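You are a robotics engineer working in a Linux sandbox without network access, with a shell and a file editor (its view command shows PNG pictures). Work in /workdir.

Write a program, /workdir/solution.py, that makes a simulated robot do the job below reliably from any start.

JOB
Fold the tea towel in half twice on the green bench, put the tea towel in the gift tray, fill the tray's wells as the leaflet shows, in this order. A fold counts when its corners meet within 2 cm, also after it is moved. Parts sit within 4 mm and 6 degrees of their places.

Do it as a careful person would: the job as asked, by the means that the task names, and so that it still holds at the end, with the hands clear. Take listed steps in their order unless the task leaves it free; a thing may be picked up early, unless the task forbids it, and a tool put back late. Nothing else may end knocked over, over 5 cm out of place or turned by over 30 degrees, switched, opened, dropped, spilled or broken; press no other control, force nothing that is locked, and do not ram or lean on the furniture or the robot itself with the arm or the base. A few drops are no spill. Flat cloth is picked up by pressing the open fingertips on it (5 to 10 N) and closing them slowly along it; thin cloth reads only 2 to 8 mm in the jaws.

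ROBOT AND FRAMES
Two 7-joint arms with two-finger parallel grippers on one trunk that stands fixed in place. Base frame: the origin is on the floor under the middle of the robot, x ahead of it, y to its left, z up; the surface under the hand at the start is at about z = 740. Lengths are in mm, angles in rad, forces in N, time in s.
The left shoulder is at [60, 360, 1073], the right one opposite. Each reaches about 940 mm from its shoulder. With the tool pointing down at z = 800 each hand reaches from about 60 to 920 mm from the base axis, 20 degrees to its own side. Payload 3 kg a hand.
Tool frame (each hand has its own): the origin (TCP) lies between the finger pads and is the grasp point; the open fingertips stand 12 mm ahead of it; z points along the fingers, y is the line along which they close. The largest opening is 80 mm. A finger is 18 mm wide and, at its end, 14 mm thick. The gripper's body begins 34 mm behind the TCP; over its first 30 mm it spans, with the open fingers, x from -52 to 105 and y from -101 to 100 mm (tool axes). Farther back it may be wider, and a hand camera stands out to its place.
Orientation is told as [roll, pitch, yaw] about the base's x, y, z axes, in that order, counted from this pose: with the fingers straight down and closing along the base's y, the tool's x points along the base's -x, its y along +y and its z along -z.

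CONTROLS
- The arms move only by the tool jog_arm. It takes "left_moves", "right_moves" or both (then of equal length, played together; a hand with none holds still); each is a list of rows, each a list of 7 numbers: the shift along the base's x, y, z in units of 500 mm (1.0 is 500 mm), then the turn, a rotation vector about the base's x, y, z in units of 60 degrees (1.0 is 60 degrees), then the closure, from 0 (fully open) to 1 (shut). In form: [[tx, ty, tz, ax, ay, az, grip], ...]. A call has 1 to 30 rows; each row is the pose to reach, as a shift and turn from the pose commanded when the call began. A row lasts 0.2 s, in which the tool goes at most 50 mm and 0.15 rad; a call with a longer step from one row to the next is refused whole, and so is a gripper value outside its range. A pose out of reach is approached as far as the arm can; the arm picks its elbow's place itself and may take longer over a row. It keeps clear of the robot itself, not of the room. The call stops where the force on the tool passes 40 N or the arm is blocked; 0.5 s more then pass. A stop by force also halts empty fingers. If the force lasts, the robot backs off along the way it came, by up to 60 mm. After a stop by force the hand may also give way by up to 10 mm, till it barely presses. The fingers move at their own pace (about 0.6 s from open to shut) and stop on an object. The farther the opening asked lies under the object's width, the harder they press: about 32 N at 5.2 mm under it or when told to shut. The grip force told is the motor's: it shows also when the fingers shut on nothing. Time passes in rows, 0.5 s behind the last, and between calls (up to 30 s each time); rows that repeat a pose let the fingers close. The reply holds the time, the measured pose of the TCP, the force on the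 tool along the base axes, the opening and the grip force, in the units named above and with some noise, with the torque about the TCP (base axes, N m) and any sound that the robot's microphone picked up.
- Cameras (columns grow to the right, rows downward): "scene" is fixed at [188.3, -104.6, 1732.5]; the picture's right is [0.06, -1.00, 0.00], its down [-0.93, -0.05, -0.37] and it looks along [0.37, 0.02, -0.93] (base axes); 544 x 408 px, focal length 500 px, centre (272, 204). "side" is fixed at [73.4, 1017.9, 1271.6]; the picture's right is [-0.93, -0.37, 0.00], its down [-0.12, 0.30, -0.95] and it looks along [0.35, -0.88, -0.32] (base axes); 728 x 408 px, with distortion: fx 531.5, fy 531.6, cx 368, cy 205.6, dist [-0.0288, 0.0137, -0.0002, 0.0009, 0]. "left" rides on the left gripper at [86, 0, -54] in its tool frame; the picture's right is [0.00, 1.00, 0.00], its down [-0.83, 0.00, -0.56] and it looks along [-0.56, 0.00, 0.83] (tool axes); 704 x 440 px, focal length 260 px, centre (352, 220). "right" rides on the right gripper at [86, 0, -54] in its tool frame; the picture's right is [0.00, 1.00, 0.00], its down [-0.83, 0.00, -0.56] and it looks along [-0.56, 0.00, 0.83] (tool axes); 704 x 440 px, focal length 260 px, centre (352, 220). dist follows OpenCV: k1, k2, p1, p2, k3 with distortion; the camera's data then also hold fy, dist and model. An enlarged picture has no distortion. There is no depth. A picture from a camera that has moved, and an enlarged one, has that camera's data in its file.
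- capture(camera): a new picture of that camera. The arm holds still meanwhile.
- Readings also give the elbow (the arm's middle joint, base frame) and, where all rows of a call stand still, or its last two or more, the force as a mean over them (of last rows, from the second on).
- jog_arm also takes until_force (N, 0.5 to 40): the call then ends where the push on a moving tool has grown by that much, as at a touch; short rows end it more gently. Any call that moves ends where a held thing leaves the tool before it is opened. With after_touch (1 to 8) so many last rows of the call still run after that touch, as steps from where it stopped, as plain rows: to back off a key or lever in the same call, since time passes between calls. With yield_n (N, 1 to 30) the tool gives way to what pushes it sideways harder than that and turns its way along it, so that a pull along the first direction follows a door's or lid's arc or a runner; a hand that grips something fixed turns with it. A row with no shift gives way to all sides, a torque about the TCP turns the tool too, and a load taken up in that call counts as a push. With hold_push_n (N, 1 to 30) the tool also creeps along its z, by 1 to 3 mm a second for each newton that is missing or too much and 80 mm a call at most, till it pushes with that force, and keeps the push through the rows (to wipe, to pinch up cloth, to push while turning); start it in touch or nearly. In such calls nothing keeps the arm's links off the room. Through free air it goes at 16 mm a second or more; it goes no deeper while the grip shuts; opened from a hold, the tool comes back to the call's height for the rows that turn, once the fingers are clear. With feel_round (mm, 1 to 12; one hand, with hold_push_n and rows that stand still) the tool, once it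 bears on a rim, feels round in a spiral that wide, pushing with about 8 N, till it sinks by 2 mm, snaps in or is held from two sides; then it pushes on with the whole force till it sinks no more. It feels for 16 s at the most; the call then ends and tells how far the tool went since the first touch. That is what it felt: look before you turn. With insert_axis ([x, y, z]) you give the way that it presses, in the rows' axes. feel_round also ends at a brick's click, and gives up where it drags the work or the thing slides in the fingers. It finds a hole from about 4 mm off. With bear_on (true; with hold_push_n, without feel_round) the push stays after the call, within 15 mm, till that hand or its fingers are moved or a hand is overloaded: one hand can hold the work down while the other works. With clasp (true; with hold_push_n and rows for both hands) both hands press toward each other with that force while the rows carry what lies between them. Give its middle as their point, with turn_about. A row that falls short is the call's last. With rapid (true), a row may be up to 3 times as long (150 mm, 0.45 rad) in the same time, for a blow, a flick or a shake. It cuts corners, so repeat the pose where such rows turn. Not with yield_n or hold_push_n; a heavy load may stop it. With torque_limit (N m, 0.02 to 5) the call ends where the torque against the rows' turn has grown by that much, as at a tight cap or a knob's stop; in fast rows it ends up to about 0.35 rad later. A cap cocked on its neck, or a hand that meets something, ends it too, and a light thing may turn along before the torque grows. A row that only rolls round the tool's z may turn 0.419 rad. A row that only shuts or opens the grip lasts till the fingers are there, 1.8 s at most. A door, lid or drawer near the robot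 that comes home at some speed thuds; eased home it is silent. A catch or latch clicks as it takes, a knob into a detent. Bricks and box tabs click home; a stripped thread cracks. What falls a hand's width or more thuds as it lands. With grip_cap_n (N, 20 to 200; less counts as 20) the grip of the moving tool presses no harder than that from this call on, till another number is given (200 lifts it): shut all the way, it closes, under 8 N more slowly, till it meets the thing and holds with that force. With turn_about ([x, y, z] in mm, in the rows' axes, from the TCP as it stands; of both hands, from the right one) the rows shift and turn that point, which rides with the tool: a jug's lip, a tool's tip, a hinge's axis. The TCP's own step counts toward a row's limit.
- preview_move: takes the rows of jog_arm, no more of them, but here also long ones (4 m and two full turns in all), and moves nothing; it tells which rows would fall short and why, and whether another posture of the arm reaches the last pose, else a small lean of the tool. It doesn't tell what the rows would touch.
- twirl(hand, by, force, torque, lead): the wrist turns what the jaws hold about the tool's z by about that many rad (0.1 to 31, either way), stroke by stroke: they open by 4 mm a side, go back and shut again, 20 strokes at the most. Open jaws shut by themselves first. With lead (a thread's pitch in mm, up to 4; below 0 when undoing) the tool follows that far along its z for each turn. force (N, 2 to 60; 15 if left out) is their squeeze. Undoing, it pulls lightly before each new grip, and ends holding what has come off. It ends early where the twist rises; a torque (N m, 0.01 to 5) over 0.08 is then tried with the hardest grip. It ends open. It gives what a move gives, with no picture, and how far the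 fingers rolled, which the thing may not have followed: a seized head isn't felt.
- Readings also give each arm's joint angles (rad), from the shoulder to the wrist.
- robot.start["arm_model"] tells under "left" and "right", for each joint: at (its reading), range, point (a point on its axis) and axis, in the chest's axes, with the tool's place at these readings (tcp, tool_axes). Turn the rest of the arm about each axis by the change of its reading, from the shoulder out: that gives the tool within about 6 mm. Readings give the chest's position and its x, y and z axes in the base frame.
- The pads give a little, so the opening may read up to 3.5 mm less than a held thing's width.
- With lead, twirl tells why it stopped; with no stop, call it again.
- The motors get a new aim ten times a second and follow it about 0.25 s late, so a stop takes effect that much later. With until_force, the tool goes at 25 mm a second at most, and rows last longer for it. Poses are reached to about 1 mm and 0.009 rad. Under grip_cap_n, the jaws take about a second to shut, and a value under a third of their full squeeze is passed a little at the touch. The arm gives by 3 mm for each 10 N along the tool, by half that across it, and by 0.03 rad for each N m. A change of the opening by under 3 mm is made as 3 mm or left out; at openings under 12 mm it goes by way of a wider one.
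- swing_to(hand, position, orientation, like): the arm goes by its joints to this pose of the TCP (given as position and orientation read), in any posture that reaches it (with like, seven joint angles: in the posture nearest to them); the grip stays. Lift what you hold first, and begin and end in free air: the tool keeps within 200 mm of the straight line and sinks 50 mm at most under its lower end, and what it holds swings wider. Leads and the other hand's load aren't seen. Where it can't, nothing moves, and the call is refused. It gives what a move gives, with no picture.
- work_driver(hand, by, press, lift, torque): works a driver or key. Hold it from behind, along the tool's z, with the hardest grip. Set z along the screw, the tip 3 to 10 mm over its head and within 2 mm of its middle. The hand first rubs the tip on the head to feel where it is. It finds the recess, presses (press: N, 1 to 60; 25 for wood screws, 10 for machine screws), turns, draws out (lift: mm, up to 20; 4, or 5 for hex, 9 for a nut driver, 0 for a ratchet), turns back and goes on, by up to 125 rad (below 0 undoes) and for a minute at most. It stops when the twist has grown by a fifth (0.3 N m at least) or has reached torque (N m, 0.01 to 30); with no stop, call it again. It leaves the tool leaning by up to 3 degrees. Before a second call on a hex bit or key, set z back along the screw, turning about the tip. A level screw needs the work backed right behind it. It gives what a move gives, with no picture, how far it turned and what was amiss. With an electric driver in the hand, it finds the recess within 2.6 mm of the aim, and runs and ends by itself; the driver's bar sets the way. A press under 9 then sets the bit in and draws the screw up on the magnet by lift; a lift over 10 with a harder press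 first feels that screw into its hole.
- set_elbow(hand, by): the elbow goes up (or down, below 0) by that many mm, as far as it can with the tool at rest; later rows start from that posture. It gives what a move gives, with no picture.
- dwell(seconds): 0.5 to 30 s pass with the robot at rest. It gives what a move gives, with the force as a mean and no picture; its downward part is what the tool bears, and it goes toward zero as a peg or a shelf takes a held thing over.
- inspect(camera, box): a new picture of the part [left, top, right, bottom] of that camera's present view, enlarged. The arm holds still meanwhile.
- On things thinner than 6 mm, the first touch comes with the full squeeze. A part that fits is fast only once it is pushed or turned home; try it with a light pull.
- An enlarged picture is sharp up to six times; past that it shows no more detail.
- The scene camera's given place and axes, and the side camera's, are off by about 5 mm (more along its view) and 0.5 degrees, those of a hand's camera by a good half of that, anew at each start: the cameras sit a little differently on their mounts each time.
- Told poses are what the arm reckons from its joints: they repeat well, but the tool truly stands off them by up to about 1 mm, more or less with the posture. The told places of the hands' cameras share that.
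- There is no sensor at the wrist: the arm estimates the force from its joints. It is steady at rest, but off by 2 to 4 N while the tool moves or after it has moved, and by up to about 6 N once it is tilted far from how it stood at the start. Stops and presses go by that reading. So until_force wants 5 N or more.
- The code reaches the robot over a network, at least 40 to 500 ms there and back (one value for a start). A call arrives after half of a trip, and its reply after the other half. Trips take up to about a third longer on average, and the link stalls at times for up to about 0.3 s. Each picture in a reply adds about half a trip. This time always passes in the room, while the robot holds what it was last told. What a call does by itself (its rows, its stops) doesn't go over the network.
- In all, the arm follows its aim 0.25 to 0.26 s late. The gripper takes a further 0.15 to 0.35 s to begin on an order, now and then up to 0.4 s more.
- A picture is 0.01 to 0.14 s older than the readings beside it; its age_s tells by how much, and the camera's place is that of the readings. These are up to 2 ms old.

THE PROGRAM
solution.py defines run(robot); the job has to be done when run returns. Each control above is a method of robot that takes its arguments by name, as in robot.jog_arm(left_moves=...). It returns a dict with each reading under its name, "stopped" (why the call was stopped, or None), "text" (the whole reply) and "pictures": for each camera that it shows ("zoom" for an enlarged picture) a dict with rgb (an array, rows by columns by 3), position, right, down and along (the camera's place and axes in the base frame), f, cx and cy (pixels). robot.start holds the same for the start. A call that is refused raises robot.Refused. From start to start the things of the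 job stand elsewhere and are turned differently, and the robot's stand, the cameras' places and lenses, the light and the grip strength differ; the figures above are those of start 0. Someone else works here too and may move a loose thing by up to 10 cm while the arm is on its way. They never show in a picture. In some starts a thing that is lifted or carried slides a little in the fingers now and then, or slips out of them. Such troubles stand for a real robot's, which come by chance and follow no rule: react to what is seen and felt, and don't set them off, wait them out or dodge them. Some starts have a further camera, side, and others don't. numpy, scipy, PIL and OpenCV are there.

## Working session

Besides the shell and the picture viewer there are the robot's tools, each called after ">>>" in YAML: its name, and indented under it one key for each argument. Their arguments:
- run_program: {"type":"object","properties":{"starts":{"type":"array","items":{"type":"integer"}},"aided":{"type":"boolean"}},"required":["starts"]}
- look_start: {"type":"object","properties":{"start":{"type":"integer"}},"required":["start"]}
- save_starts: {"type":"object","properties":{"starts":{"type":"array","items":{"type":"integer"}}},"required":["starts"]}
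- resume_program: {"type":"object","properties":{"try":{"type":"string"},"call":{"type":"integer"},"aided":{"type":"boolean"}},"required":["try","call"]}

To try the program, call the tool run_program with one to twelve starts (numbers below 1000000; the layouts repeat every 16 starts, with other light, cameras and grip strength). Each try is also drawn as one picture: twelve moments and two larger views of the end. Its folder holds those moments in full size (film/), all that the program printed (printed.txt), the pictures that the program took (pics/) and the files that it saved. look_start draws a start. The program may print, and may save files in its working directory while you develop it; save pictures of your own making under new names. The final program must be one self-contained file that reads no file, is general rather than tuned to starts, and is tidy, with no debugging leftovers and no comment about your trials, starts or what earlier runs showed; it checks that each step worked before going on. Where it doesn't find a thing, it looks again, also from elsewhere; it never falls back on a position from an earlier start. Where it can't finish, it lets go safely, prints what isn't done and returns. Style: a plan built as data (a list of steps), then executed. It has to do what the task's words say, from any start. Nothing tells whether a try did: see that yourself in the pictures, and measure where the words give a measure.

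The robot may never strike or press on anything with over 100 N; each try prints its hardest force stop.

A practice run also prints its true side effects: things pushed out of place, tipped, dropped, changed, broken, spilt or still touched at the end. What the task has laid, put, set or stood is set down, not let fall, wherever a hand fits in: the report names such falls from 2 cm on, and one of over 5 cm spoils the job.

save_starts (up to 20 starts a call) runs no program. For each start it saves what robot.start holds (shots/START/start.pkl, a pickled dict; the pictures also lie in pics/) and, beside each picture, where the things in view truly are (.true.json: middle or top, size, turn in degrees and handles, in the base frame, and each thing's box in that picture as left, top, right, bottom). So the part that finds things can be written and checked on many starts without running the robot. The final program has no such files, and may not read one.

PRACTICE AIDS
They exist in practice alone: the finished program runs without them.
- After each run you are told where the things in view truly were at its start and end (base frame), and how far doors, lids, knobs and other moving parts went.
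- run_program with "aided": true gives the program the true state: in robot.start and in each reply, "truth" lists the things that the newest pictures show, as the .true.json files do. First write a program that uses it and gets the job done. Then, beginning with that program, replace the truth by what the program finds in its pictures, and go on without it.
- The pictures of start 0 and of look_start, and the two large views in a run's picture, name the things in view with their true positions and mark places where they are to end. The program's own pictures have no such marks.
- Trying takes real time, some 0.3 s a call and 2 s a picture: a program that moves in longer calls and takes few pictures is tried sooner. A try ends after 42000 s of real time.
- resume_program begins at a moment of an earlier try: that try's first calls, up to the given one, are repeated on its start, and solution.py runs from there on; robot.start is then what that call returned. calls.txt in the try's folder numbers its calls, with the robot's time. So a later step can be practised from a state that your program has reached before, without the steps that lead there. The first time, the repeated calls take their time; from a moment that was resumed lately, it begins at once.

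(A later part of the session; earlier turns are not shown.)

```bash
cd /workdir && cat src/e_cell.py src/f_job.py
```

```text
# ---------------------------------------------------------------- the job

WORK_DEPTH = 428.0      # from the bench's near edge; the leaflet stands behind
OUTWARDS = {'left': vec(0, 1), 'right': vec(0, -1)}


class Cell:
    """The robot at its bench: what is known of the place, and how to look at it."""

    def __init__(self, robot):
        self.robot, self.arms = robot, Arms(robot)
        self.cast = {hand: None for hand in HANDS}
        self.mount = {hand: np.zeros(6) for hand in HANDS}
        self.near = self.left_edge = self.right_edge = None

    def picture(self, hand):
        data = self.robot.capture(camera=hand)['pictures'][hand]
        picture = Picture(data, self.arms.width(hand), self.cast[hand], self.mount[hand])
        self.cast[hand] = picture.cast
        return picture

    def rest_pose(self, hand):
        return pose((380, 660) if hand == 'left' else (420, -330), 1080)

    def viewpoint(self, hand, xy, height, yaw=0.0, ahead=0.3):
        """A pose with the camera at this height over the bench and xy well in view."""
        at = np.asarray(xy) + (86 - ahead * height) * heading(yaw)
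        return airborne(hand, at, BENCH + height - 54, yaw)

    def travel(self, opening=None, **targets):
        """Takes the hands up, over and down to their poses."""
        ways = {}
        for hand, target in targets.items():
            here = self.arms.aim[hand]
            z = max(min(here[2], 1000), min(target[2], 1000), BENCH + 100)
            ways[hand] = [raised(hand, here, max(z, here[2])), raised(hand, target, max(z, target[2])),
                          shifted(target, dz=12 * (target[2] < z)), target]
        self.arms.go(rest=1, opening=opening, **ways)

    def rest(self, *hands):
        """Takes empty hands out of the way."""
        for hand in hands:
            try:
                self.travel(opening=80, **{hand: self.rest_pose(hand)})
            except Trouble:
                self.arms.swing(hand, self.rest_pose(hand))
            self.arms.untwist(hand)

    def survey(self):
        self.arms.go(left=pose((370, 450), 1150, 0, (-0.12, 0)),
                     right=pose((370, -170), 1150, 0, (-0.12, 0)), opening=80, rest=1)
        pictures = [self.picture(hand) for hand in HANDS]
        self.near, self.left_edge, self.right_edge = find_bench(pictures)
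        return pictures


# Where to pinch, the line along which the fingers close, their opening, the way in which
# the cloth leads from there to the other hand, and whether the fingertips stand on it.
Pinch = namedtuple('Pinch', 'spot closing opening lead on_cloth', defaults=[True])


class Pair(namedtuple('Pair', 'middle angle span lean')):
    """Both hands on a line that runs from the right to the left one, cameras outwards, leaning apart."""

    @classmethod
    def through(cls, right, left, lean):
        line = left - right
        return cls((right + left) / 2, nearest_turn(angle_of(line), math.pi / 2), norm(line), lean)

    def at(self, x, y, angle=math.pi / 2):
        return self._replace(middle=vec(x, y), angle=angle)

    @property
    def ahead(self):
        return -across(heading(self.angle))

    def poses(self, high, ahead=0.0, tip=0.0):
        """The hands this high over the bench, shifted and with the fingers tipped across their line."""
        poses = {}
        for hand, side in zip(HANDS, (1, -1)):
            out = side * heading(self.angle)
            poses[hand] = airborne(hand, self.middle + ahead * self.ahead + out * self.span / 2, TOUCH + high,
                                   self.angle - (math.pi if hand == 'left' else 0),
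                                   tip * self.ahead - self.lean * out)
        return poses


class Towel:
    """Looking at the towel and handling it; it is always laid by drawing it along as it comes down."""

    def __init__(self, cell, tray):
        self.cell, self.arms = cell, cell.arms
        near_hem = max(cell.near + np.interp(cell.near, [330, 430], [45, 35]), 305)
        self.hems = {-1: near_hem, 1: near_hem + SHORT}
        reach = SHOULDER['right'][1] + math.sqrt(REACH ** 2 - (self.hems[1] - 40 - SHOULDER['right'][0]) ** 2)
        self.tray_side = tray.corners()[:, 1].max()
        self.right_y = min(max(min(reach - 20, reach / 2 + 15), self.tray_side + 65), cell.left_edge - 530)
        self.middle = vec(near_hem + SHORT / 2, self.right_y + LONG / 2)
        self.gathered = {}

    # -- looking

    def outline(self, hand, step=1.5):
        cell = self.cell
        return Outline(TopView(cell.picture(hand), (cell.near - 20, cell.right_edge),
                               (cell.near + WORK_DEPTH, cell.left_edge + 20), step=step))

    def overview(self, xy, height=420.0):
        """The outline from above, by the right hand's camera unless that hand holds the towel."""
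        cell = self.cell
        if self.arms.holds('right'):
            cell.travel(left=cell.viewpoint('left', xy, height, ahead=0.45))
            return self.outline('left')
        cell.travel(opening=80, left=cell.rest_pose('left'),
                    right=cell.viewpoint('right', (xy[0], min(xy[1], self.right_y + 130)), height, ahead=0.5))
        self.arms.untwist(*HANDS)
        return self.outline('right')

    def find(self):
        """Looks from one place after another until the whole towel shows."""
        outlines = []
        for shift in (0, 0), (-60, -330), (90, 0), (90, -330):
            with contextlib.suppress(Trouble):
                outlines.append(self.overview(self.middle + shift))
                if outlines[-1].whole():
                    break
        if not outlines:
            raise Trouble('the towel is nowhere to be seen')
        return max(outlines, key=lambda outline: outline.area)

    def close_look(self, places, yaws):
        cell = self.cell
        cell.travel(**{hand: cell.viewpoint(hand, xy, 200, yaws[hand]) for hand, xy in places.items()})
        return {hand: self.outline(hand) for hand in places}

    # -- the fingers on the cloth

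    def stance(self, hand, pinch, turn=0.0):
        """The pose for a pinch, leaning only about the line along which the fingers close."""
        out = pinch.spot - SHOULDER[hand]
        side = across(pinch.closing) * math.copysign(1, across(pinch.closing) @ out)
        lean = min(0.55, max(0.0, norm(out) - REACH) / 170 / max(0.2, side @ unit(out)))
        easy = easy_yaw(hand, pinch.spot)
        if lean > 0.22:
            yaw = nearest_turn(angle_of(-side), easy)
        else:
            yaw = nearest_turn(angle_of(side), easy - np.clip(turn / 2, -0.85, 0.85), math.pi)
        return pose(pinch.spot, TOUCH + 5 + 7 * lean, yaw, side * lean)

    def press(self, strokes, push=7.0, settle=4):
        """With the fingertips pressed down, takes each hand through its shifts and openings."""
        rows = {}
        for hand, stroke in strokes.items():
            start = self.arms.aim[hand]
            rows[hand] = [(start, self.arms.opening[hand])] * settle
            rows[hand] += [(shifted(start, *shift), opening) for shift, opening in stroke]
        return self.arms.jog(rows, hold_push_n=push)

    def pleat(self, hands, sink, rows=5, settle=4):
        """Sinks onto the cloth and closes the fingers along it, so that it rises between them."""
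        self.gathered.update({hand: self.arms.opening[hand] for hand in hands})
        self.arms.move(step=4, **{hand: shifted(self.arms.aim[hand], dz=-sink) for hand in hands})
        if self.press({hand: [(vec(0, 0), self.gathered[hand] * part) for part in np.linspace(1, 0, rows + 1)[1:]]
                       for hand in hands}, 9.0, settle):
            self.arms.set_jaws(0, *hands)

    def unpleat(self, slides):
        """Presses the pleats down and strokes them open while the hands slide so far; then rises."""
        aims = self.arms.aim
        self.arms.move(step=4, **{hand: at_height(aims[hand], TOUCH + 1 + 12 * norm(aims[hand][4:])) for hand in slides})
        self.press({hand: [(slide * part, self.gathered[hand] * part) for part in np.linspace(0.2, 1, 5)]
                    for hand, slide in slides.items()}, 8.0)
        self.arms.rise(50, *slides)

    def take_hold(self, hands, sink, settle=4, deeper=0.0):
        """Pleats the cloth and tries the hold with a small lift; an empty hand tries again, wider."""
        arms, stances = self.arms, dict(self.arms.aim)
        for attempt in range(3):
            if attempt:
                arms.opening.update({hand: min(80.0, self.gathered[hand] + 10) for hand in hands})
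                arms.move(step=5, rest=1, **{hand: stances[hand] for hand in hands})
            self.pleat(hands, sink, settle=settle)
            if deeper:
                arms.move(**{hand: stances[hand] for hand in hands})
                arms.set_jaws(deeper, *hands)
                self.pleat(hands, sink)
            arms.move(step=8, rest=2, **{hand: at_height(arms.aim[hand], TOUCH + 22) for hand in hands})
            hands = [hand for hand in hands if arms.width(hand) < TWO_SHEETS]
            if not hands:
                return
        raise Trouble('the towel does not come between the fingers')

    def pinch(self, pinches, rise=0.0):
        """Pinches the cloth up; tells for each hand the yaw that has it leading inwards."""
        stances, yaws = {}, {}
        for hand, pinch in pinches.items():
            turn = nearest_turn(angle_of(-OUTWARDS[hand]) - angle_of(pinch.lead), 0)
            stances[hand] = shifted(self.stance(hand, pinch, turn), dz=rise if pinch.on_cloth else 0)
            easy = easy_yaw(hand, self.middle + OUTWARDS[hand] * LONG / 2)
            yaws[hand] = np.clip(stances[hand][3] + turn, easy - WRIST_TRAVEL + 0.5, easy + WRIST_TRAVEL - 0.5)
            self.arms.opening[hand] = pinch.opening
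        self.cell.travel(**stances)
        pressed = [hand for hand, pinch in pinches.items() if pinch.on_cloth]
        if pressed:
            self.take_hold(pressed, 4, settle=4 + round(rise / 3))
        for hand in pinches.keys() - pressed:
            self.arms.move(step=2, **{hand: shifted(stances[hand], dz=-3.7)})
            self.arms.set_jaws(0, hand)
            self.gathered[hand] = 45.0
        if not all(TWO_SHEETS < self.arms.width(hand) < 20 for hand in pinches):
            raise Trouble('the towel is not between the fingers')
        return yaws

    def check_hold(self, *hands):
        for hand in hands:
            if not self.arms.holds(hand):
                raise Trouble(f'the towel has slipped out of the {hand} hand')

    def let_go(self, *hands):
        """Opens just above the bench and rises."""
        arms = self.arms
        hands = [hand for hand in hands if arms.opening[hand] < 80]
        if hands:
            arms.move(**{hand: at_height(arms.aim[hand], max(arms.aim[hand][2], TOUCH + 7)) for hand in hands})
            arms.set_jaws(80, *hands)
            arms.rise(50, *hands)

    # -- carrying it by its tips

    def lift(self, starts):
        rises = {}
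        for hand, start in starts.items():
            here = self.arms.aim[hand]
            rises[hand] = airborne(hand, here[:2], (here[2] + start[2]) / 2, here[3])
        self.arms.go(step=40, rest=2, within=25, **{hand: [rises[hand], starts[hand]] for hand in starts})
        self.check_hold(*starts)

    def path(self, hand, end, way, length, drag):
        """The poses that lay hanging cloth of this length behind the hand."""
        profile = [(length + drag, length + 15), (length, length - 30), (length / 2, length / 2 - 18),
                   (35, 24), (0, 10)]
        return [airborne(hand, end[:2] - way * back, TOUCH + high, end[3]) for back, high in profile]

    def path_over_edge(self, hand, end):
        """The poses that let the towel down in front of the bench and draw it in over the edge."""
        near = self.cell.near
        profile = [(max(near, 330), SHORT), (near - 33, SHORT), (near - 33, SHORT - 90), (near + 30, 130),
                   (near + 130, 70), (end[0] - 35, 24), (end[0], 10)]
        return [airborne(hand, (x, end[1]), TOUCH + high, end[3]) for x, high in profile]

    def lay(self, hand, end, way, length, drag):
        """Lifts the towel clear and lays it, moving along way, until the hand is at end."""
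        path = self.path(hand, end, way, length, drag)
        self.lift({hand: path[0]})
        self.arms.untwist(hand)
        self.arms.go(step=30, **{hand: path[1:]})
        self.check_hold(hand)

    def stretch_and_lay(self, yaws, way, inset, longest):
        """Pulls the hanging towel taut between the hands and lays it across the bench; tells their span."""
        arms = self.arms
        span = np.clip(norm(arms.aim['left'][:2] - arms.aim['right'][:2]) - 15, 300, longest - 15)
        end, drag = vec(self.hems[way], self.right_y) + inset, min(50, 72 - inset[0])
        ends = {'right': pose(end, 0, yaws['right']), 'left': pose(end + (0, span), 0, yaws['left'])}
        path = self.path_over_edge if way > 0 else functools.partial(self.path, way=vec(way, 0), length=SHORT - 20, drag=drag)
        self.lift({hand: path(hand, end)[0] for hand, end in ends.items()})
        arms.move(step=10, options={'until_force': 5.5}, left=shifted(arms.aim['left'], dy=longest - span))
        self.check_hold(*HANDS)
        taut = arms.aim['left'][1] - arms.aim['right'][1]
        ends['left'][1] = ends['right'][1] + 0.96 * taut
        arms.go(step=30, within=20, **{hand: path(hand, end) for hand, end in ends.items()})
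        self.check_hold(*HANDS)
        return taut

    def put_down(self):
        """Lays whatever the hands still hold on the free part of the bench and lets go."""
        arms = self.arms
        held = [hand for hand in HANDS if arms.holds(hand) and arms.aim[hand][2] > TOUCH + 130]
        self.let_go(*(hand for hand in HANDS if not arms.holds(hand) or arms.aim[hand][2] < TOUCH + 30))
        if len(held) == 2:
            middle = (arms.aim['left'][:2] + arms.aim['right'][:2]) / 2
            ends = {hand: arms.aim[hand][:2] - middle + (self.middle[0], max(middle[1], self.right_y + 130))
                    for hand in HANDS}
            arms.move(step=30, **{hand: [airborne(hand, ends[hand], z, arms.aim[hand][3])
                                         for z in (max(arms.aim[hand][2], 1000), TOUCH + 22)] for hand in HANDS})
        elif held:
            hand = held[0]
            self.cell.rest(HANDS[hand == 'left'])
            end = pose(self.middle + OUTWARDS[hand] * 160, 0, arms.aim[hand][3])
            start = airborne(hand, self.middle - OUTWARDS[hand] * 60, TOUCH + 420, end[3])
            arms.move(step=30, **{hand: [airborne(hand, arms.aim[hand][:2], start[2], end[3]), start,
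                                         airborne(hand, end[:2], TOUCH + 20, end[3])]})
        if any(arms.holds(hand) and arms.aim[hand][2] > TOUCH + 45 for hand in HANDS):
            arms.move(step=30, **{hand: airborne(hand, arms.aim[hand][:2], TOUCH + 40, arms.aim[hand][3])
                                  for hand in HANDS if arms.holds(hand)})
        self.let_go(*HANDS)

    # -- carrying it by a line across it

    def follow(self, *stations, **how):
        self.arms.go(**{hand: [station[hand] for station in stations] for hand in HANDS}, **how)

    def come_down(self, pair, opening):
        """From apart to where the hands all but touch the cloth."""
        wide = pair._replace(angle=np.clip(pair.angle, 0.9, math.pi - 0.9), span=max(pair.span, 220))
        self.cell.travel(opening=opening, **wide.poses(200))
        self.follow(pair.poses(100), pair.poses(20), pair.poses(8), rest=1)

    def part(self, pair):
        """The hands open, rise and go apart."""
        self.arms.opening.update(left=80.0, right=80.0)
        ends = pair._replace(angle=np.clip(pair.angle, 0.9, math.pi - 0.9), span=max(pair.span, 330), lean=0).poses(250)
        self.arms.move(**ends)
        for hand in HANDS:
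            if norm(self.arms.aim[hand][:3] - ends[hand][:3]) > 40:
                self.arms.swing(hand, ends[hand])

    def over_the_edge(self, pair, y, length):
        """Lets the cloth hang down in front of the bench, whose edge smooths it as it is drawn in."""
        edge = pair.at(self.cell.near, y)
        turning = pair.at(max(pair.middle[0], 500), (pair.middle[1] + 2 * y) / 3, pair.angle / 2 + math.pi / 4)
        self.follow(pair.poses(100), turning.poses(length + 30), edge.poses(length + 30, -33, -0.3),
                    step=35, rest=3, within=25)
        self.check_hold(*HANDS)
        self.follow(edge.poses(length - 40, -33, -0.4), edge.poses(55, 10, -0.4), edge.poses(40, 50, -0.4), within=25)

    def draw_in(self, *way):
        """Drags the cloth along the way and lets go low over the bench."""
        def station(pair, high, ahead=0.0):
            return pair.poses(high, ahead, -0.4 * math.sin(pair.angle))

        end = way[-1]
        self.follow(*(station(pair, 35) for pair in way[:-1]), station(end, 35, -40), station(end, 17), step=25)
        self.check_hold(*HANDS)
        self.arms.set_jaws(40, *HANDS)
        self.follow(*(station(end, high, 35 * math.sin(end.angle)) for high in (26, 90)), step=30, within=40)
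        self.part(end)


class Spreader:
    """Opens the heap out between the hands, then lays it afresh and turns it over until it is flat."""

    FLAP = 80.0         # of the hem that is left lying on top when the towel is turned over

    def __init__(self, towel):
        self.towel, self.cell, self.arms = towel, towel.cell, towel.arms
        self.choices = np.random.default_rng(0)

    def spread(self, passes=45, done=()):
        towel, done, troubles = self.towel, list(done), 0
        for _ in range(passes):
            outline = towel.find()
            if outline.lies_flat() and norm(outline.middle - towel.middle) < 90:
                return outline
            move = self.next_move(outline, done, troubles)
            try:
                move(outline, troubles)
                done, troubles = [] if move == self.open_out else [*done, move], 0
            except Trouble as trouble:
                print(f'While spreading the towel: {trouble}.')
                troubles += 1
                towel.put_down()
                self.cell.rest(*HANDS)
        raise Trouble('the towel does not come to lie flat')

    def next_move(self, outline, done, troubles):
        """Chooses by how the towel lies and by the moves done since it was opened out."""
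        _, axis, length, width = outline.box()
        if outline.middle[1] < self.towel.tray_side + 60:
            return self.fetch
        if (troubles > 2 or len(done) > 16 or outline.area < 0.58 * LONG * SHORT or abs(axis[0]) > 0.45
                or not 395 < length < 495 or width < 195):
            return self.open_out
        if done[-1:] == [self.lay_afresh]:
            return self.smooth
        if done[-1:] == [self.turn_over] and max(map(outline.bluntness, outline.corners()[:2])) > 0.1:
            return self.open_dog_ears
        if done[-1:] != [self.smooth] and self.hem_is_in_front(outline):
            return self.lay_afresh
        return self.open_out if done[-2:] == [self.turn_over] * 2 else self.turn_over

    def fetch(self, outline, troubles):
        """Brings the towel back from the tray's side of the bench."""
        self.cell.rest('left')
        spot = outline.thickest() + min(troubles, 2) * self.choices.uniform(-12, 12, 2)
        self.towel.pinch({'right': Pinch(spot, vec(0, 1), 70.0, vec(0, 1))}, 18)
        self.arms.rise(150, 'right')
        self.towel.put_down()

    # -- from a heap to a sheet

    def open_out(self, outline, troubles):
        towel = self.towel
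        tips = self.sharp_tips(outline)
        tip = tips[self.choices.integers(len(tips)) if troubles else 0]
        for _ in range(3):
            self.cell.rest('right')
            taut = self.draw_diagonal(tip)
            towel.let_go('left')
            outline = towel.overview(towel.middle)
            tip = self.upper_corner(outline)
            if taut > 470 and self.turn_open(outline, tip):
                break
            towel.let_go(*HANDS)
        towel.let_go(*HANDS)

    def sharp_tips(self, outline):
        """The outline's tips that the left hand gets to, the most corner-like one first."""
        tips = {tuple(tip.round(-1)): (tip, inwards)
                for tip, inwards in (outline.tip(heading(angle)) for angle in np.arange(12) * math.pi / 6)}
        return sorted(tips.values(), key=lambda tip: 70 * outline.fill(tip[0]) - norm(tip[0] - outline.middle)
                      + 3 * max(0, norm(tip[0] - SHOULDER['left']) - REACH)
                      + 3 * max(0, 270 - norm(tip[0] - SHOULDER['left']))
                      + 9 * max(0, self.cell.near + 10 - tip[0][0]))

    def take_tips(self, tips, rise=0.0):
        """Gathers each tip from both sides, after a close look at it."""
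        looks = {hand: nearest_turn(angle_of(inwards), easy_yaw(hand, tip), math.pi)
                 for hand, (tip, inwards) in tips.items()}
        outlines = self.towel.close_look({hand: tip + 15 * inwards for hand, (tip, inwards) in tips.items()}, looks)
        pinches = {}
        for hand, (tip, inwards) in tips.items():
            tip, inwards = outlines[hand].tip(-inwards, tip, 45)
            spot, half = outlines[hand].cross_section(tip + 40 * inwards, across(inwards))
            if half >= 28:
                pinches[hand] = Pinch(spot, across(inwards), np.clip(2 * half - 22, 42, 80), inwards)
            else:
                pinches[hand] = Pinch(spot - 10 * inwards, across(inwards), 79.0, inwards, False)
        return self.towel.pinch(pinches, rise)

    def draw_diagonal(self, tip):
        """Hung from one tip, the towel ends in the opposite corner; it is stretched between the two."""
        towel = self.towel
        yaws = self.take_tips({'left': tip}, 6)
        end = pose((towel.middle[0], towel.right_y + 490), 0, yaws['left'])
        towel.lay('left', end, vec(0, 1), 490, 40)
        self.cell.travel(right=self.cell.viewpoint('right', end[:2] - vec(0, 420), 300, 0.8))
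        yaws.update(self.take_tips({'right': towel.outline('right').tip(vec(0, -1))}))
        return towel.stretch_and_lay(yaws, -1, (22, 0), 510)

    def upper_corner(self, outline):
        """Of the corners that the diagonal lay shows, the one whose stripes run on over the middle."""
        corners = [outline.tip(unit(vec(1, 0) + 0.5 * OUTWARDS[hand])) for hand in HANDS]
        upper = outline.weave(vec(self.towel.hems[-1] + 117, (corners[0][0][1] + corners[1][0][1]) / 2))
        unlike = [abs(nearest_turn(outline.weave(tip + 55 * inwards) - upper, 0, math.pi / 2))
                  for tip, inwards in corners]
        return corners[int(np.argmin([max(u, 0.14) - 1e-4 * c[0][0] for u, c in zip(unlike, corners)]))]

    def turn_open(self, outline, corner):
        """Turns the upper corner over like a page and lays the towel from its long edge, if it has one."""
        towel = self.towel
        if corner[0][1] > towel.right_y + 240:
            tips, yaws = {'left': corner}, {'right': self.arms.aim['right'][3]}
            far_end = self.arms.aim['right'][:2] - vec(0, 35)
        else:
            tips, yaws = {'right': corner, 'left': outline.tip(vec(0, 1))}, {}
            far_end = tips['left'][0]
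            towel.let_go('right')
        if norm(far_end - corner[0]) < 395:
            return False
        yaws.update(self.take_tips(tips))
        towel.stretch_and_lay(yaws, 1, (-10, 40), 420)
        towel.unpleat({hand: 24 * OUTWARDS[hand] + (16, 0) for hand in HANDS})
        return True

    # -- from a sheet to a flat one

    def near_corners(self, outline):
        return {hand: outline.tip(unit(vec(-1, 0) + 0.8 * OUTWARDS[hand])) for hand in HANDS}

    def hem_is_in_front(self, outline):
        corners = self.near_corners(outline)
        hem = corners['left'][0] - corners['right'][0]
        return (395 < norm(hem) < 475 and abs(hem[0]) < 0.45 * hem[1]
                and min(tip[0] for tip, _ in corners.values()) > self.cell.near)

    def take_hem(self, outline, flap, inset, opening):
        """Pleats both ends of a line that runs this far from the near hem."""
        middle, axis, length, _ = outline.box()
        spots = []
        for out in -axis, axis:
            on_line = outline.edges(middle + out * (length / 2 - 60), across(axis))[1] - flap * across(axis)
            spots.append(outline.edges(on_line, out)[1] - inset * out)
        pair = Pair.through(*spots, 0)
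        self.towel.come_down(pair, opening)
        self.towel.take_hold(HANDS, 7)
        return pair

    def lay_afresh(self, outline, troubles):
        """Hangs the towel from its near hem, lays it again and strokes that hem out."""
        towel, flap = self.towel, 38.0 + 3 * troubles
        pair = self.take_hem(outline, flap, 30, 46.0 + 6 * troubles)
        end, length = pair.at(towel.hems[-1] + flap + 31, towel.middle[1]), SHORT - flap - 18
        towel.follow(pair.poses(length + 30), end.poses(length + 30, length + 105), step=35, rest=3, within=25)
        towel.check_hold(*HANDS)
        towel.follow(end.poses(length + 10, length + 100), end.poses(length - 28, length - 8), end.poses(60, 78))
        towel.follow(end.poses(24, 25), end.poses(14, 0), step=30)
        towel.check_hold(*HANDS)
        towel.unpleat({hand: 3 * OUTWARDS[hand] - (towel.gathered[hand] / 2 + 4, 0) for hand in HANDS})

    def iron(self, outline, left, right):
        """Ploughs these two corners open, presses them down and draws the towel taut between them."""
        arms, outs, glides = self.arms, {'left': outline.bisectors()[left], 'right': outline.bisectors()[right]}, {}
        corners = {hand: outline.corner(out) for hand, out in outs.items()}
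        for hand, close in self.towel.close_look(corners, dict.fromkeys(HANDS, 0.0)).items():
            corner = close.corner(outs[hand], corners[hand])
            run_up, beyond = (60, 12) if close.bluntness(corner) > 0.1 else (20, -8)
            end = airborne(hand, corner + beyond * outs[hand], TOUCH)
            glides[hand] = [shifted(end, *-back * outs[hand], high + 12 * norm(end[4:]))
                            for back, high in ((run_up, 11), (14, 9), (0, 3), (0, 1))]
        self.cell.travel(opening=0, **{hand: glide[0] for hand, glide in glides.items()})
        arms.move(step=8, **glides)
        self.towel.press({hand: [(out * slide, 0) for slide in (3, 6, 9, 12)] for hand, out in outs.items()}, 6.0)
        arms.rise(50, *HANDS)

    def open_dog_ears(self, outline, _):
        self.iron(outline, 1, 0)

    def smooth(self, outline, _):
        """Irons along both diagonals, or only in front while a far corner is tucked under."""
        tucked = max(map(outline.bluntness, outline.corners()[2:])) > 0.15
        for left, right in [(1, 0)] if tucked else [(2, 0), (1, 3)]:
            self.iron(outline, left, right)

    def turn_over(self, outline, troubles):
        """Turns what is tucked under to the top, where it falls open as the towel is laid."""
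        towel, body = self.towel, SHORT - self.FLAP
        pair = self.take_hem(outline, self.FLAP, self.choices.uniform(18, 26), 54.0 + 6 * troubles)
        towel.over_the_edge(pair, towel.middle[1], body - 20)
        towel.draw_in(pair.at(towel.hems[-1] + body - 10, towel.middle[1]))
```

```bash
cd /workdir && cat src/g_fold.py
```

```text
class Folder:
    """Lifted by both ends of its middle line, the towel hangs in halves; so it is laid down again."""

    def __init__(self, towel):
        self.towel, self.cell, self.arms = towel, towel.cell, towel.arms
        self.place = vec(self.cell.near, max(towel.tray_side, -150))

    def middle_line(self, outline, inset, lean):
        """The hands over both ends of the line that halves the towel's length, the right one in front."""
        middle, axis, _, width = outline.box()
        front, back = (np.mean(outline.edges(middle + out * (width / 2 - 50), axis), axis=0)
                       for out in (across(axis), -across(axis)))
        line = unit(back - front)
        front, back = outline.edges(front, line)
        return Pair.through(front + inset * line, back - inset * line, lean)

    def fold_once(self, outline, inset=24):
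        towel, pair = self.towel, self.middle_line(outline, inset, 0)
        towel.come_down(pair, 40)
        towel.take_hold(HANDS, 7)
        towel.over_the_edge(pair, self.place[1] + 195, LONG / 2 - 13)
        towel.draw_in(pair.at(*self.place + (310, 195)))
        return towel.overview(self.place + (200, 195))

    def fold_again(self, outline, inset=17):
        towel, pair = self.towel, self.middle_line(outline, inset, 0.25)
        pair = pair._replace(middle=pair.middle - 2.5 * pair.ahead)
        towel.come_down(pair, 80)
        towel.take_hold(HANDS, 4.5, deeper=44)
        towel.over_the_edge(pair, self.place[1] + 230, SHORT / 2 - 30)
        bend = ((110, 260), 1.5), ((180, 270), 1.1), ((218, 245), 0.6), ((220, 195), 0.15), ((195, 125), 0.0)
        towel.draw_in(*(pair.at(*self.place + shift, angle) for shift, angle in bend))
        return towel.overview(self.place + (195, 180))

    def fold_line(self, outline, depth, inset=24):
        """The hands over both ends of the fold that faces the tray, the left one in front."""
        middle, axis, _, _ = outline.box()
        axis = axis * math.copysign(1, axis[0])
        spots = [outline.edges(middle + 80 * out, across(axis))[0] + depth * across(axis) for out in (axis, -axis)]
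        return Pair.through(*(outline.edges(spot, out)[1] - inset * out for spot, out in zip(spots, (axis, -axis))), 0.25)

    def put_in_tray(self, outline, tray, opening=66):
        towel, pair = self.towel, self.fold_line(outline, opening / 2 - 5)
        towel.come_down(pair, opening)
        towel.take_hold(HANDS, 2)
        end = pair.at(*tray.compartment, angle_of(tray.along) + math.pi)
        towel.follow(pair.poses(65, -15), end.poses(70, 100), end.poses(60, 0), end.poses(30, -55), step=20, within=20)
        towel.check_hold(*HANDS)
        self.arms.set_jaws(40, *HANDS)
        towel.follow(end.poses(50, -65), end.poses(110, -50), step=30, within=40)
        towel.part(end)
```

```bash
cd /workdir && cat src/h_pack.py src/i_plan.py
```

```text
def grid(xs, ys, zs):
    return np.array(np.meshgrid(xs, ys, zs)).reshape(3, -1).T


class Errand(namedtuple('Errand', 'part pick way place')):
    """A part with the poses for taking, carrying and setting it down."""

    def is_low(self):
        """Whether the part, should it slip, meets the bench before it leaves the fingers."""
        return self.way[:, 2].max() < self.pick[2] + 18


class Packer:
    """Moves the parts with the right hand, low over the bench and clear of their neighbours."""

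    HAND = 'right'
    BITE = 10.0         # how far under a part's top the TCP holds it
    PLAY = 22.0         # how much wider than the top the jaws come down
    # Points on the gripper's body, its plug, its camera and the wrist, in tool axes.
    BODY = np.vstack([grid([-19, 19], np.linspace(-101, 101, 13), [-34, -70, -105]),
                      grid([-35, -53], [-17, 17], [-45, -82]), grid([55, 75, 95, 110], [-15, 15], [-48, -80]),
                      [[*55 * heading(angle), -108] for angle in np.arange(12) * math.pi / 6]])

    def __init__(self, cell):
        self.cell, self.arms = cell, cell.arms
        self.errand = None

    # -- looking

    def survey(self):
        """Looks down from one place after another until the tray and all parts are found."""
        cell = self.cell
        low, high = vec(cell.near + 4, cell.right_edge + 8), vec(cell.near + 700, cell.left_edge - 8)
        self.arms.opening[self.HAND] = 80.0
        cell.travel(left=cell.rest_pose('left'))
        pictures, relief = [], None
        for ahead, aside in [(130, 170), (130, 390), (340, 610), (340, 390), (340, 170), (130, 610),
                             (130, 800), (300, 800), (240, 500), (240, 280), (240, 60), (420, 280)]:
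            xy = vec(cell.near + ahead, cell.right_edge + aside)
            view = airborne(self.HAND, xy, 1100, min(math.pi, easy_yaw(self.HAND, xy) + 2.35))
            view[4] = max(view[4], 0.4)
            if within_reach(self.HAND, view):
                cell.travel(right=view)
                pictures.append(cell.picture(self.HAND))
            if len(pictures) >= 5:
                tray = Tray(pictures, low, high)
                relief = Relief(pictures, low, high, tray, find_parts(pictures, low, high, tray))
                if len(relief.parts) == len(LEAFLET):
                    break
        return relief

    def calibrate(self, tray):
        """Looks at the wells from four sides to learn how the camera sits on its mount."""
        cell = self.cell
        sightings = [[] for _ in tray.wells]
        for turn, height in (2.2, 380), (0.9, 260), (-0.9, 380), (-2.2, 260):
            yaw = easy_yaw(self.HAND, tray.strip) + turn
            cell.travel(right=cell.viewpoint(self.HAND, tray.strip, height, yaw, 0.4))
            picture = cell.picture(self.HAND)
            for mark, well, radius in zip(sightings, tray.wells, WELL_RADII):
                seen = find_circle(picture, well, WELL_RIM, radius, within=15)
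                if seen is not None:
                    mark.append((picture, picture.pixels([*seen, WELL_RIM])))
        if sum(map(len, sightings)) < 11:
            raise Trouble('the wells do not show from all sides')
        cell.mount[self.HAND] = find_mount([mark for mark in sightings if mark], WELL_RIM)

    def pinpoint(self, near, z, radius, yaw, floor, colour=None):
        """The middle of a circle, seen from close above it."""
        self.cell.travel(right=airborne(self.HAND, near, max(z + 90, floor), yaw))
        middle = find_circle(self.cell.picture(self.HAND), near, z, radius, colour)
        if middle is None:
            raise Trouble('something is no longer where it was seen')
        return middle

    # -- room for the hand

    def holding(self, kind, xy, foot, yaw, tilt):
        """The pose that holds a part standing on this level; it leans about the jaws' own line."""
        return pose(xy, foot + kind.height - self.BITE, yaw, tilt * heading(yaw))

    def lowest(self, relief, heights, kind, xy, yaw, tilt, play):
        """How low the TCP can go, at these places and yaws, before the hand meets something."""
        inner = kind.radius + play / 2
        fingers = np.vstack([grid([-9, 9], [inner, inner + 14], [12]), grid([-9, 9], [inner + 26], [-20])])
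        points = np.vstack([self.BODY, fingers, fingers * [1, -1, 1]]) @ tool_axes(pose((0, 0), 0, 0, (tilt, 0))).T
        turned = np.exp(1j * yaw)[..., None] * (points[:, 0] + 1j * points[:, 1])
        below = relief.view.at(heights, xy[..., None, :] + np.stack([turned.real, turned.imag], axis=-1))
        return (below - points[:, 2]).max(axis=-1)

    def best_hold(self, relief, heights, kind, xy, foot, tilt, wish):
        """The pose with the most room around it, turned as little as may be from a wished yaw."""
        options, yaws = [], easy_yaw(self.HAND, xy) + np.linspace(-2.4, 2.4, 49)
        for yaw, lowest in zip(yaws, self.lowest(relief, heights, kind, xy, yaws, tilt, self.PLAY)):
            p = self.holding(kind, xy, foot, yaw, tilt)
            if within_reach(self.HAND, p) and within_reach(self.HAND, shifted(p, dz=50)):
                options.append((min(p[2] - lowest, 16) - 0.6 * abs(yaw - wish), p))
        return max(options, key=lambda option: option[0], default=(-math.inf, None))

    def plan(self, relief, part, xy, foot):
        """The errand that brings a part to a place on this level, or None where there is no room."""
        heights, options = relief.without(part), []
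        for tilt in 0, 0.2, -0.2, 0.3, 0.4, -0.4, 0.5, 0.6, -0.6, -0.75:
            room, place = self.best_hold(relief, heights, part.kind, xy, foot, tilt, 0.0)
            if place is not None:
                room_there, pick = self.best_hold(relief, heights, part.kind, part.xy, part.foot, tilt, place[3])
                options.append((min(room, room_there), min(room, room_there) - 3 * abs(tilt), pick, place))
        room, _, pick, place = max(options, key=lambda option: option[1], default=(0, 0, None, None))
        return Errand(part, pick, self.low_way(relief, part, pick, place), place) if room > 3 else None

    def plan_aside(self, relief, part):
        """An errand to the free strip to the right of the tray, a low one if there is any."""
        cell, errands = self.cell, []
        room = ndimage.distance_transform_edt(relief.without(part) < BENCH + 5) * relief.view.step
        spots = grid(cell.near + np.arange(60, 480, 30), cell.right_edge + vec(75, 150), [0])[:, :2]
        spots = [xy for xy in spots if 330 < norm(xy - SHOULDER[self.HAND]) < 750 and relief.view.at(room, xy) > 50]
        for xy in spots[:5]:
            errands += filter(None, [self.plan(relief, part, xy, BENCH)])
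            if errands and errands[-1].is_low():
                break
        return min(errands, key=lambda errand: errand.way[:, 2].max(), default=None)

    def low_way(self, relief, part, pick, place):
        """From above one pose to above the other: round things where there is room, else just over them."""
        view, heights, kind, tilt = relief.view, relief.without(part), part.kind, pick[4:] @ heading(pick[3])
        ground = view.highest(relief.without(part, 200), kind.girth + 8)

        def yaw_and_foot(xy):
            gone, left = (np.linalg.norm(xy - p[:2], axis=-1) for p in (pick, place))
            yaw = np.interp(gone / (gone + left + 0.01), [0.15, 0.6], [pick[3], place[3]])
            return yaw, np.maximum(np.maximum(view.at(ground, xy) + 13 * (view.at(ground, xy) > BENCH), BENCH + 7),
                                   self.lowest(relief, heights, kind, xy, yaw, tilt, 0) + 6 + self.BITE - kind.height)

        lifts = cv2.resize(yaw_and_foot(view.xy[::2, ::2])[1], heights.shape[::-1]) - BENCH
        out = np.linalg.norm(view.xy - SHOULDER[self.HAND] - 170 * pick[4:], axis=-1)
        barred = np.pad(((out < 280) | (out > REACH + 25))[10:-10, 10:-10], 10, constant_values=True)
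        track = view.easiest_track(view.highest(lifts, 6) + 0.1 * view.highest(lifts, 18) - 5 + 150 * barred,
                                   pick[:2], place[:2])
        way = np.array([self.holding(kind, xy, foot, yaw, tilt) for xy, yaw, foot in zip(track, *yaw_and_foot(track))])
        way[:, 2] = ndimage.maximum_filter1d(way[:, 2], 3)
        rises = np.diff(way[:, 2], prepend=pick[2], append=place[2])
        kept = (np.arange(len(way)) % 5 == 0) | (np.abs(rises[:-1]) > 3) | (np.abs(rises[1:]) > 3)
        return np.repeat(way, kept * (1 + (rises[:-1] > 15)), axis=0)

    # -- the hand on the parts

    def check_hold(self, kind):
        if abs(self.arms.width(self.HAND) - 2 * kind.radius) > 6:
            raise Trouble(f'the {kind.name} is not between the fingers')

    def bring(self, relief, errand):
        """Takes a part and brings it to just above its place."""
        arms, kind, (part, pick, _, place) = self.arms, errand.part.kind, errand
        floor = max(p.foot + p.kind.height for p in relief.parts if norm(p.xy - part.xy) < 170) + 25
        arms.opening[self.HAND] = 2 * kind.radius + self.PLAY
        pick[:2] = self.pinpoint(part.xy, part.foot + kind.height, kind.radius, pick[3], floor, kind.colour)
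        self.errand = errand._replace(way=self.low_way(relief, part, pick, place))
        arms.go(right=[at_height(pick, arms.aim[self.HAND][2]), shifted(pick, dz=self.BITE + 22)])
        if arms.move(step=5, options={'until_force': 10}, right=pick):
            raise Trouble(f'the hand met something at the {kind.name}')
        arms.set_jaws(0, self.HAND)
        self.check_hold(kind)
        arms.go(right=self.errand.way, rest=1)
        self.check_hold(kind)

    def lower(self, place):
        """Goes down until the part bears on something; tells how far above its place that is."""
        for force in 6, 10:
            self.arms.move(step=4, options={'until_force': force}, right=shifted(place, dz=-5))
            short = self.arms.measured(self.HAND)[2] - place[2]
            if short < 3:
                break
        return short

    def release(self):
        arms = self.arms
        arms.set_jaws(2 * self.errand.part.kind.radius + self.PLAY, self.HAND)
        arms.move(step=30, right=shifted(arms.aim[self.HAND], dz=70))
        self.errand = None

    def put_back(self):
        """Stands a part that is still in the hand where it was taken, and lets go."""
        arms = self.arms
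        if self.errand:
            part, pick, way, _ = self.errand
            if arms.holds(self.HAND) and arms.width(self.HAND) > 2 * part.kind.radius - 6:
                here = arms.aim[self.HAND]
                back = way[int(np.argmin([norm(p[:2] - here[:2]) for p in way]))::-1] + vec(0, 0, 12, 0, 0, 0)
                arms.move(right=[at_height(here, max(here[2], back[0][2])), *back])
                self.lower(pick)
            self.release()

    def set_aside(self, relief, parts, urgent):
        """Stands one of these parts aside: one with a low way, and of such an urgent one."""
        errands = []
        for part in sorted(parts, key=lambda part: (not urgent(part), part.xy[1])):
            errands += filter(None, [self.plan_aside(relief, part)])
            if errands and errands[-1].is_low():
                break
        if not errands:
            raise Trouble('the hand has no room to stand a part aside')
        errand = errands[-1] if errands[-1].is_low() else errands[0]
        self.bring(relief, errand)
        self.lower(errand.place)
        self.release()

    def seat(self, relief, errand, well):
        """Brings a part to its well and feels it in."""
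        arms, place = self.arms, errand.place
        place[:2] = self.pinpoint(relief.tray.wells[well], WELL_RIM, WELL_RADII[well], place[3], 940)
        self.bring(relief, errand)
        if self.lower(place) > 3:
            arms.jog({self.HAND: [(arms.aim[self.HAND], 0)] * 3}, hold_push_n=12, feel_round=4, insert_axis=[0, 0, -1])
        if arms.measured(self.HAND)[2] > place[2] + 14:
            raise Trouble(f'the {errand.part.kind.name} does not go into its well')
        self.release()


class Job:
    """The steps of the plan; each one looks before it acts and checks what it has done."""

    def __init__(self, robot):
        self.cell = Cell(robot)
        self.packer = Packer(self.cell)
        self.towel = self.spreader = self.folder = self.outline = self.relief = None

    def look_round(self):
        self.cell.survey()
        self.packer.calibrate(self.take_stock().tray)

    def take_stock(self):
        self.relief = self.packer.survey()
        return self.relief

    def is_in_the_way(self, part):
        depth, y = part.xy[0] - self.cell.near, part.xy[1]
        return (y > self.towel.right_y - 150 or y > self.towel.tray_side - 60 and depth < 440
                or part.kind is FLASK and depth < 430 and y > self.relief.tray.compartment[1] - 200
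                or part.kind is TIN and not self.is_aside(part))

    def is_aside(self, part):
        return part.xy[1] < self.relief.tray.corners()[:, 1].min() - 70

    def clear_bench(self):
        for _ in range(2 * len(LEAFLET)):
            relief = self.take_stock()
            self.towel = Towel(self.cell, relief.tray)
            if not any(map(self.is_in_the_way, relief.parts)):
                break
            self.packer.set_aside(relief, itertools.filterfalse(self.is_aside, relief.parts), self.is_in_the_way)
        self.spreader, self.folder = Spreader(self.towel), Folder(self.towel)

    def spread(self):
        self.outline = self.spreader.spread()

    def fold_once(self):
        self.outline = self.folder.fold_once(self.outline)
        self.check_size('the first fold', SHORT, LONG / 2)

    def fold_again(self):
        self.outline = self.folder.fold_again(self.outline)
        self.check_size('the second fold', LONG / 2, SHORT / 2)

    def check_size(self, fold, length, width):
        seen = self.outline.box()[2:]
        if not (-10 < seen[0] - length < 35 and -25 < seen[1] - width < 30):
            raise Trouble(f'after {fold} the towel measures {seen[0]:.0f} by {seen[1]:.0f} mm')

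    def put_in_tray(self):
        self.folder.put_in_tray(self.towel.overview(self.outline.middle), self.relief.tray)
        self.relief = None

    def fill_well(self, well):
        relief, kind = self.relief or self.take_stock(), LEAFLET[well]
        for _ in range(3):
            if relief.is_filled(well):
                return
            parts = [part for part in relief.loose_parts() if part.kind is kind]
            if not parts:
                raise Trouble(f'no {kind.name} stands on the bench')
            errands = [self.packer.plan(relief, part, relief.tray.wells[well], TRAY_FLOOR) for part in parts]
            if any(errands):
                self.packer.seat(relief, min(filter(None, errands), key=lambda errand: sum(errand.way[:, 2] - errand.pick[2])), well)
            else:
                crowd = [part for part in relief.loose_parts() if norm(part.xy - parts[0].xy) < 160]
                self.packer.set_aside(relief, crowd, lambda part: part.kind is not kind)
            relief = self.take_stock()
        if not relief.is_filled(well):
            raise Trouble(f'the {kind.name} does not stand in its well')

    def let_go(self):
        """Puts down whatever is held and takes the hands clear."""
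        self.relief = None
        self.packer.put_back()
        if self.towel:
            self.towel.put_down()
        self.cell.rest(*HANDS)


# What a step is for, what it does, how many steps to go back where it fails, and how often.
Step = namedtuple('Step', 'goal action back tries')

PLAN = [
    Step('find the bench and the tray', Job.look_round, 0, 3),
    Step('stand the parts clear of the folding place', Job.clear_bench, 0, 6),
    Step('spread the towel', Job.spread, 0, 2),
    Step('fold the towel in half', Job.fold_once, 1, 12),
    Step('fold the towel in half again', Job.fold_again, 2, 8),
    Step('find the tray again', Job.take_stock, 0, 3),
    Step('put the towel in the tray', Job.put_in_tray, 4, 5),
    *(Step(f'stand the {kind.name} in well {well + 1}', functools.partial(Job.fill_well, well=well), 0, 6)
      for well, kind in enumerate(LEAFLET)),
    Step('take the hands clear', Job.let_go, 0, 1),
]


def run(robot):
    job, failures, at = Job(robot), Counter(), 0
    while at < len(PLAN):
        step = PLAN[at]
        try:
            step.action(job)
            at += 1
        except (Trouble, robot.Refused) as trouble:
            print(f'Could not {step.goal}: {trouble}.')
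            job.let_go()
            failures[at] += 1
            if failures[at] == step.tries:
                print('Not done:', '; '.join(step.goal for step in PLAN[at:]))
                return
            at -= step.back
    print('The job is done.')
```

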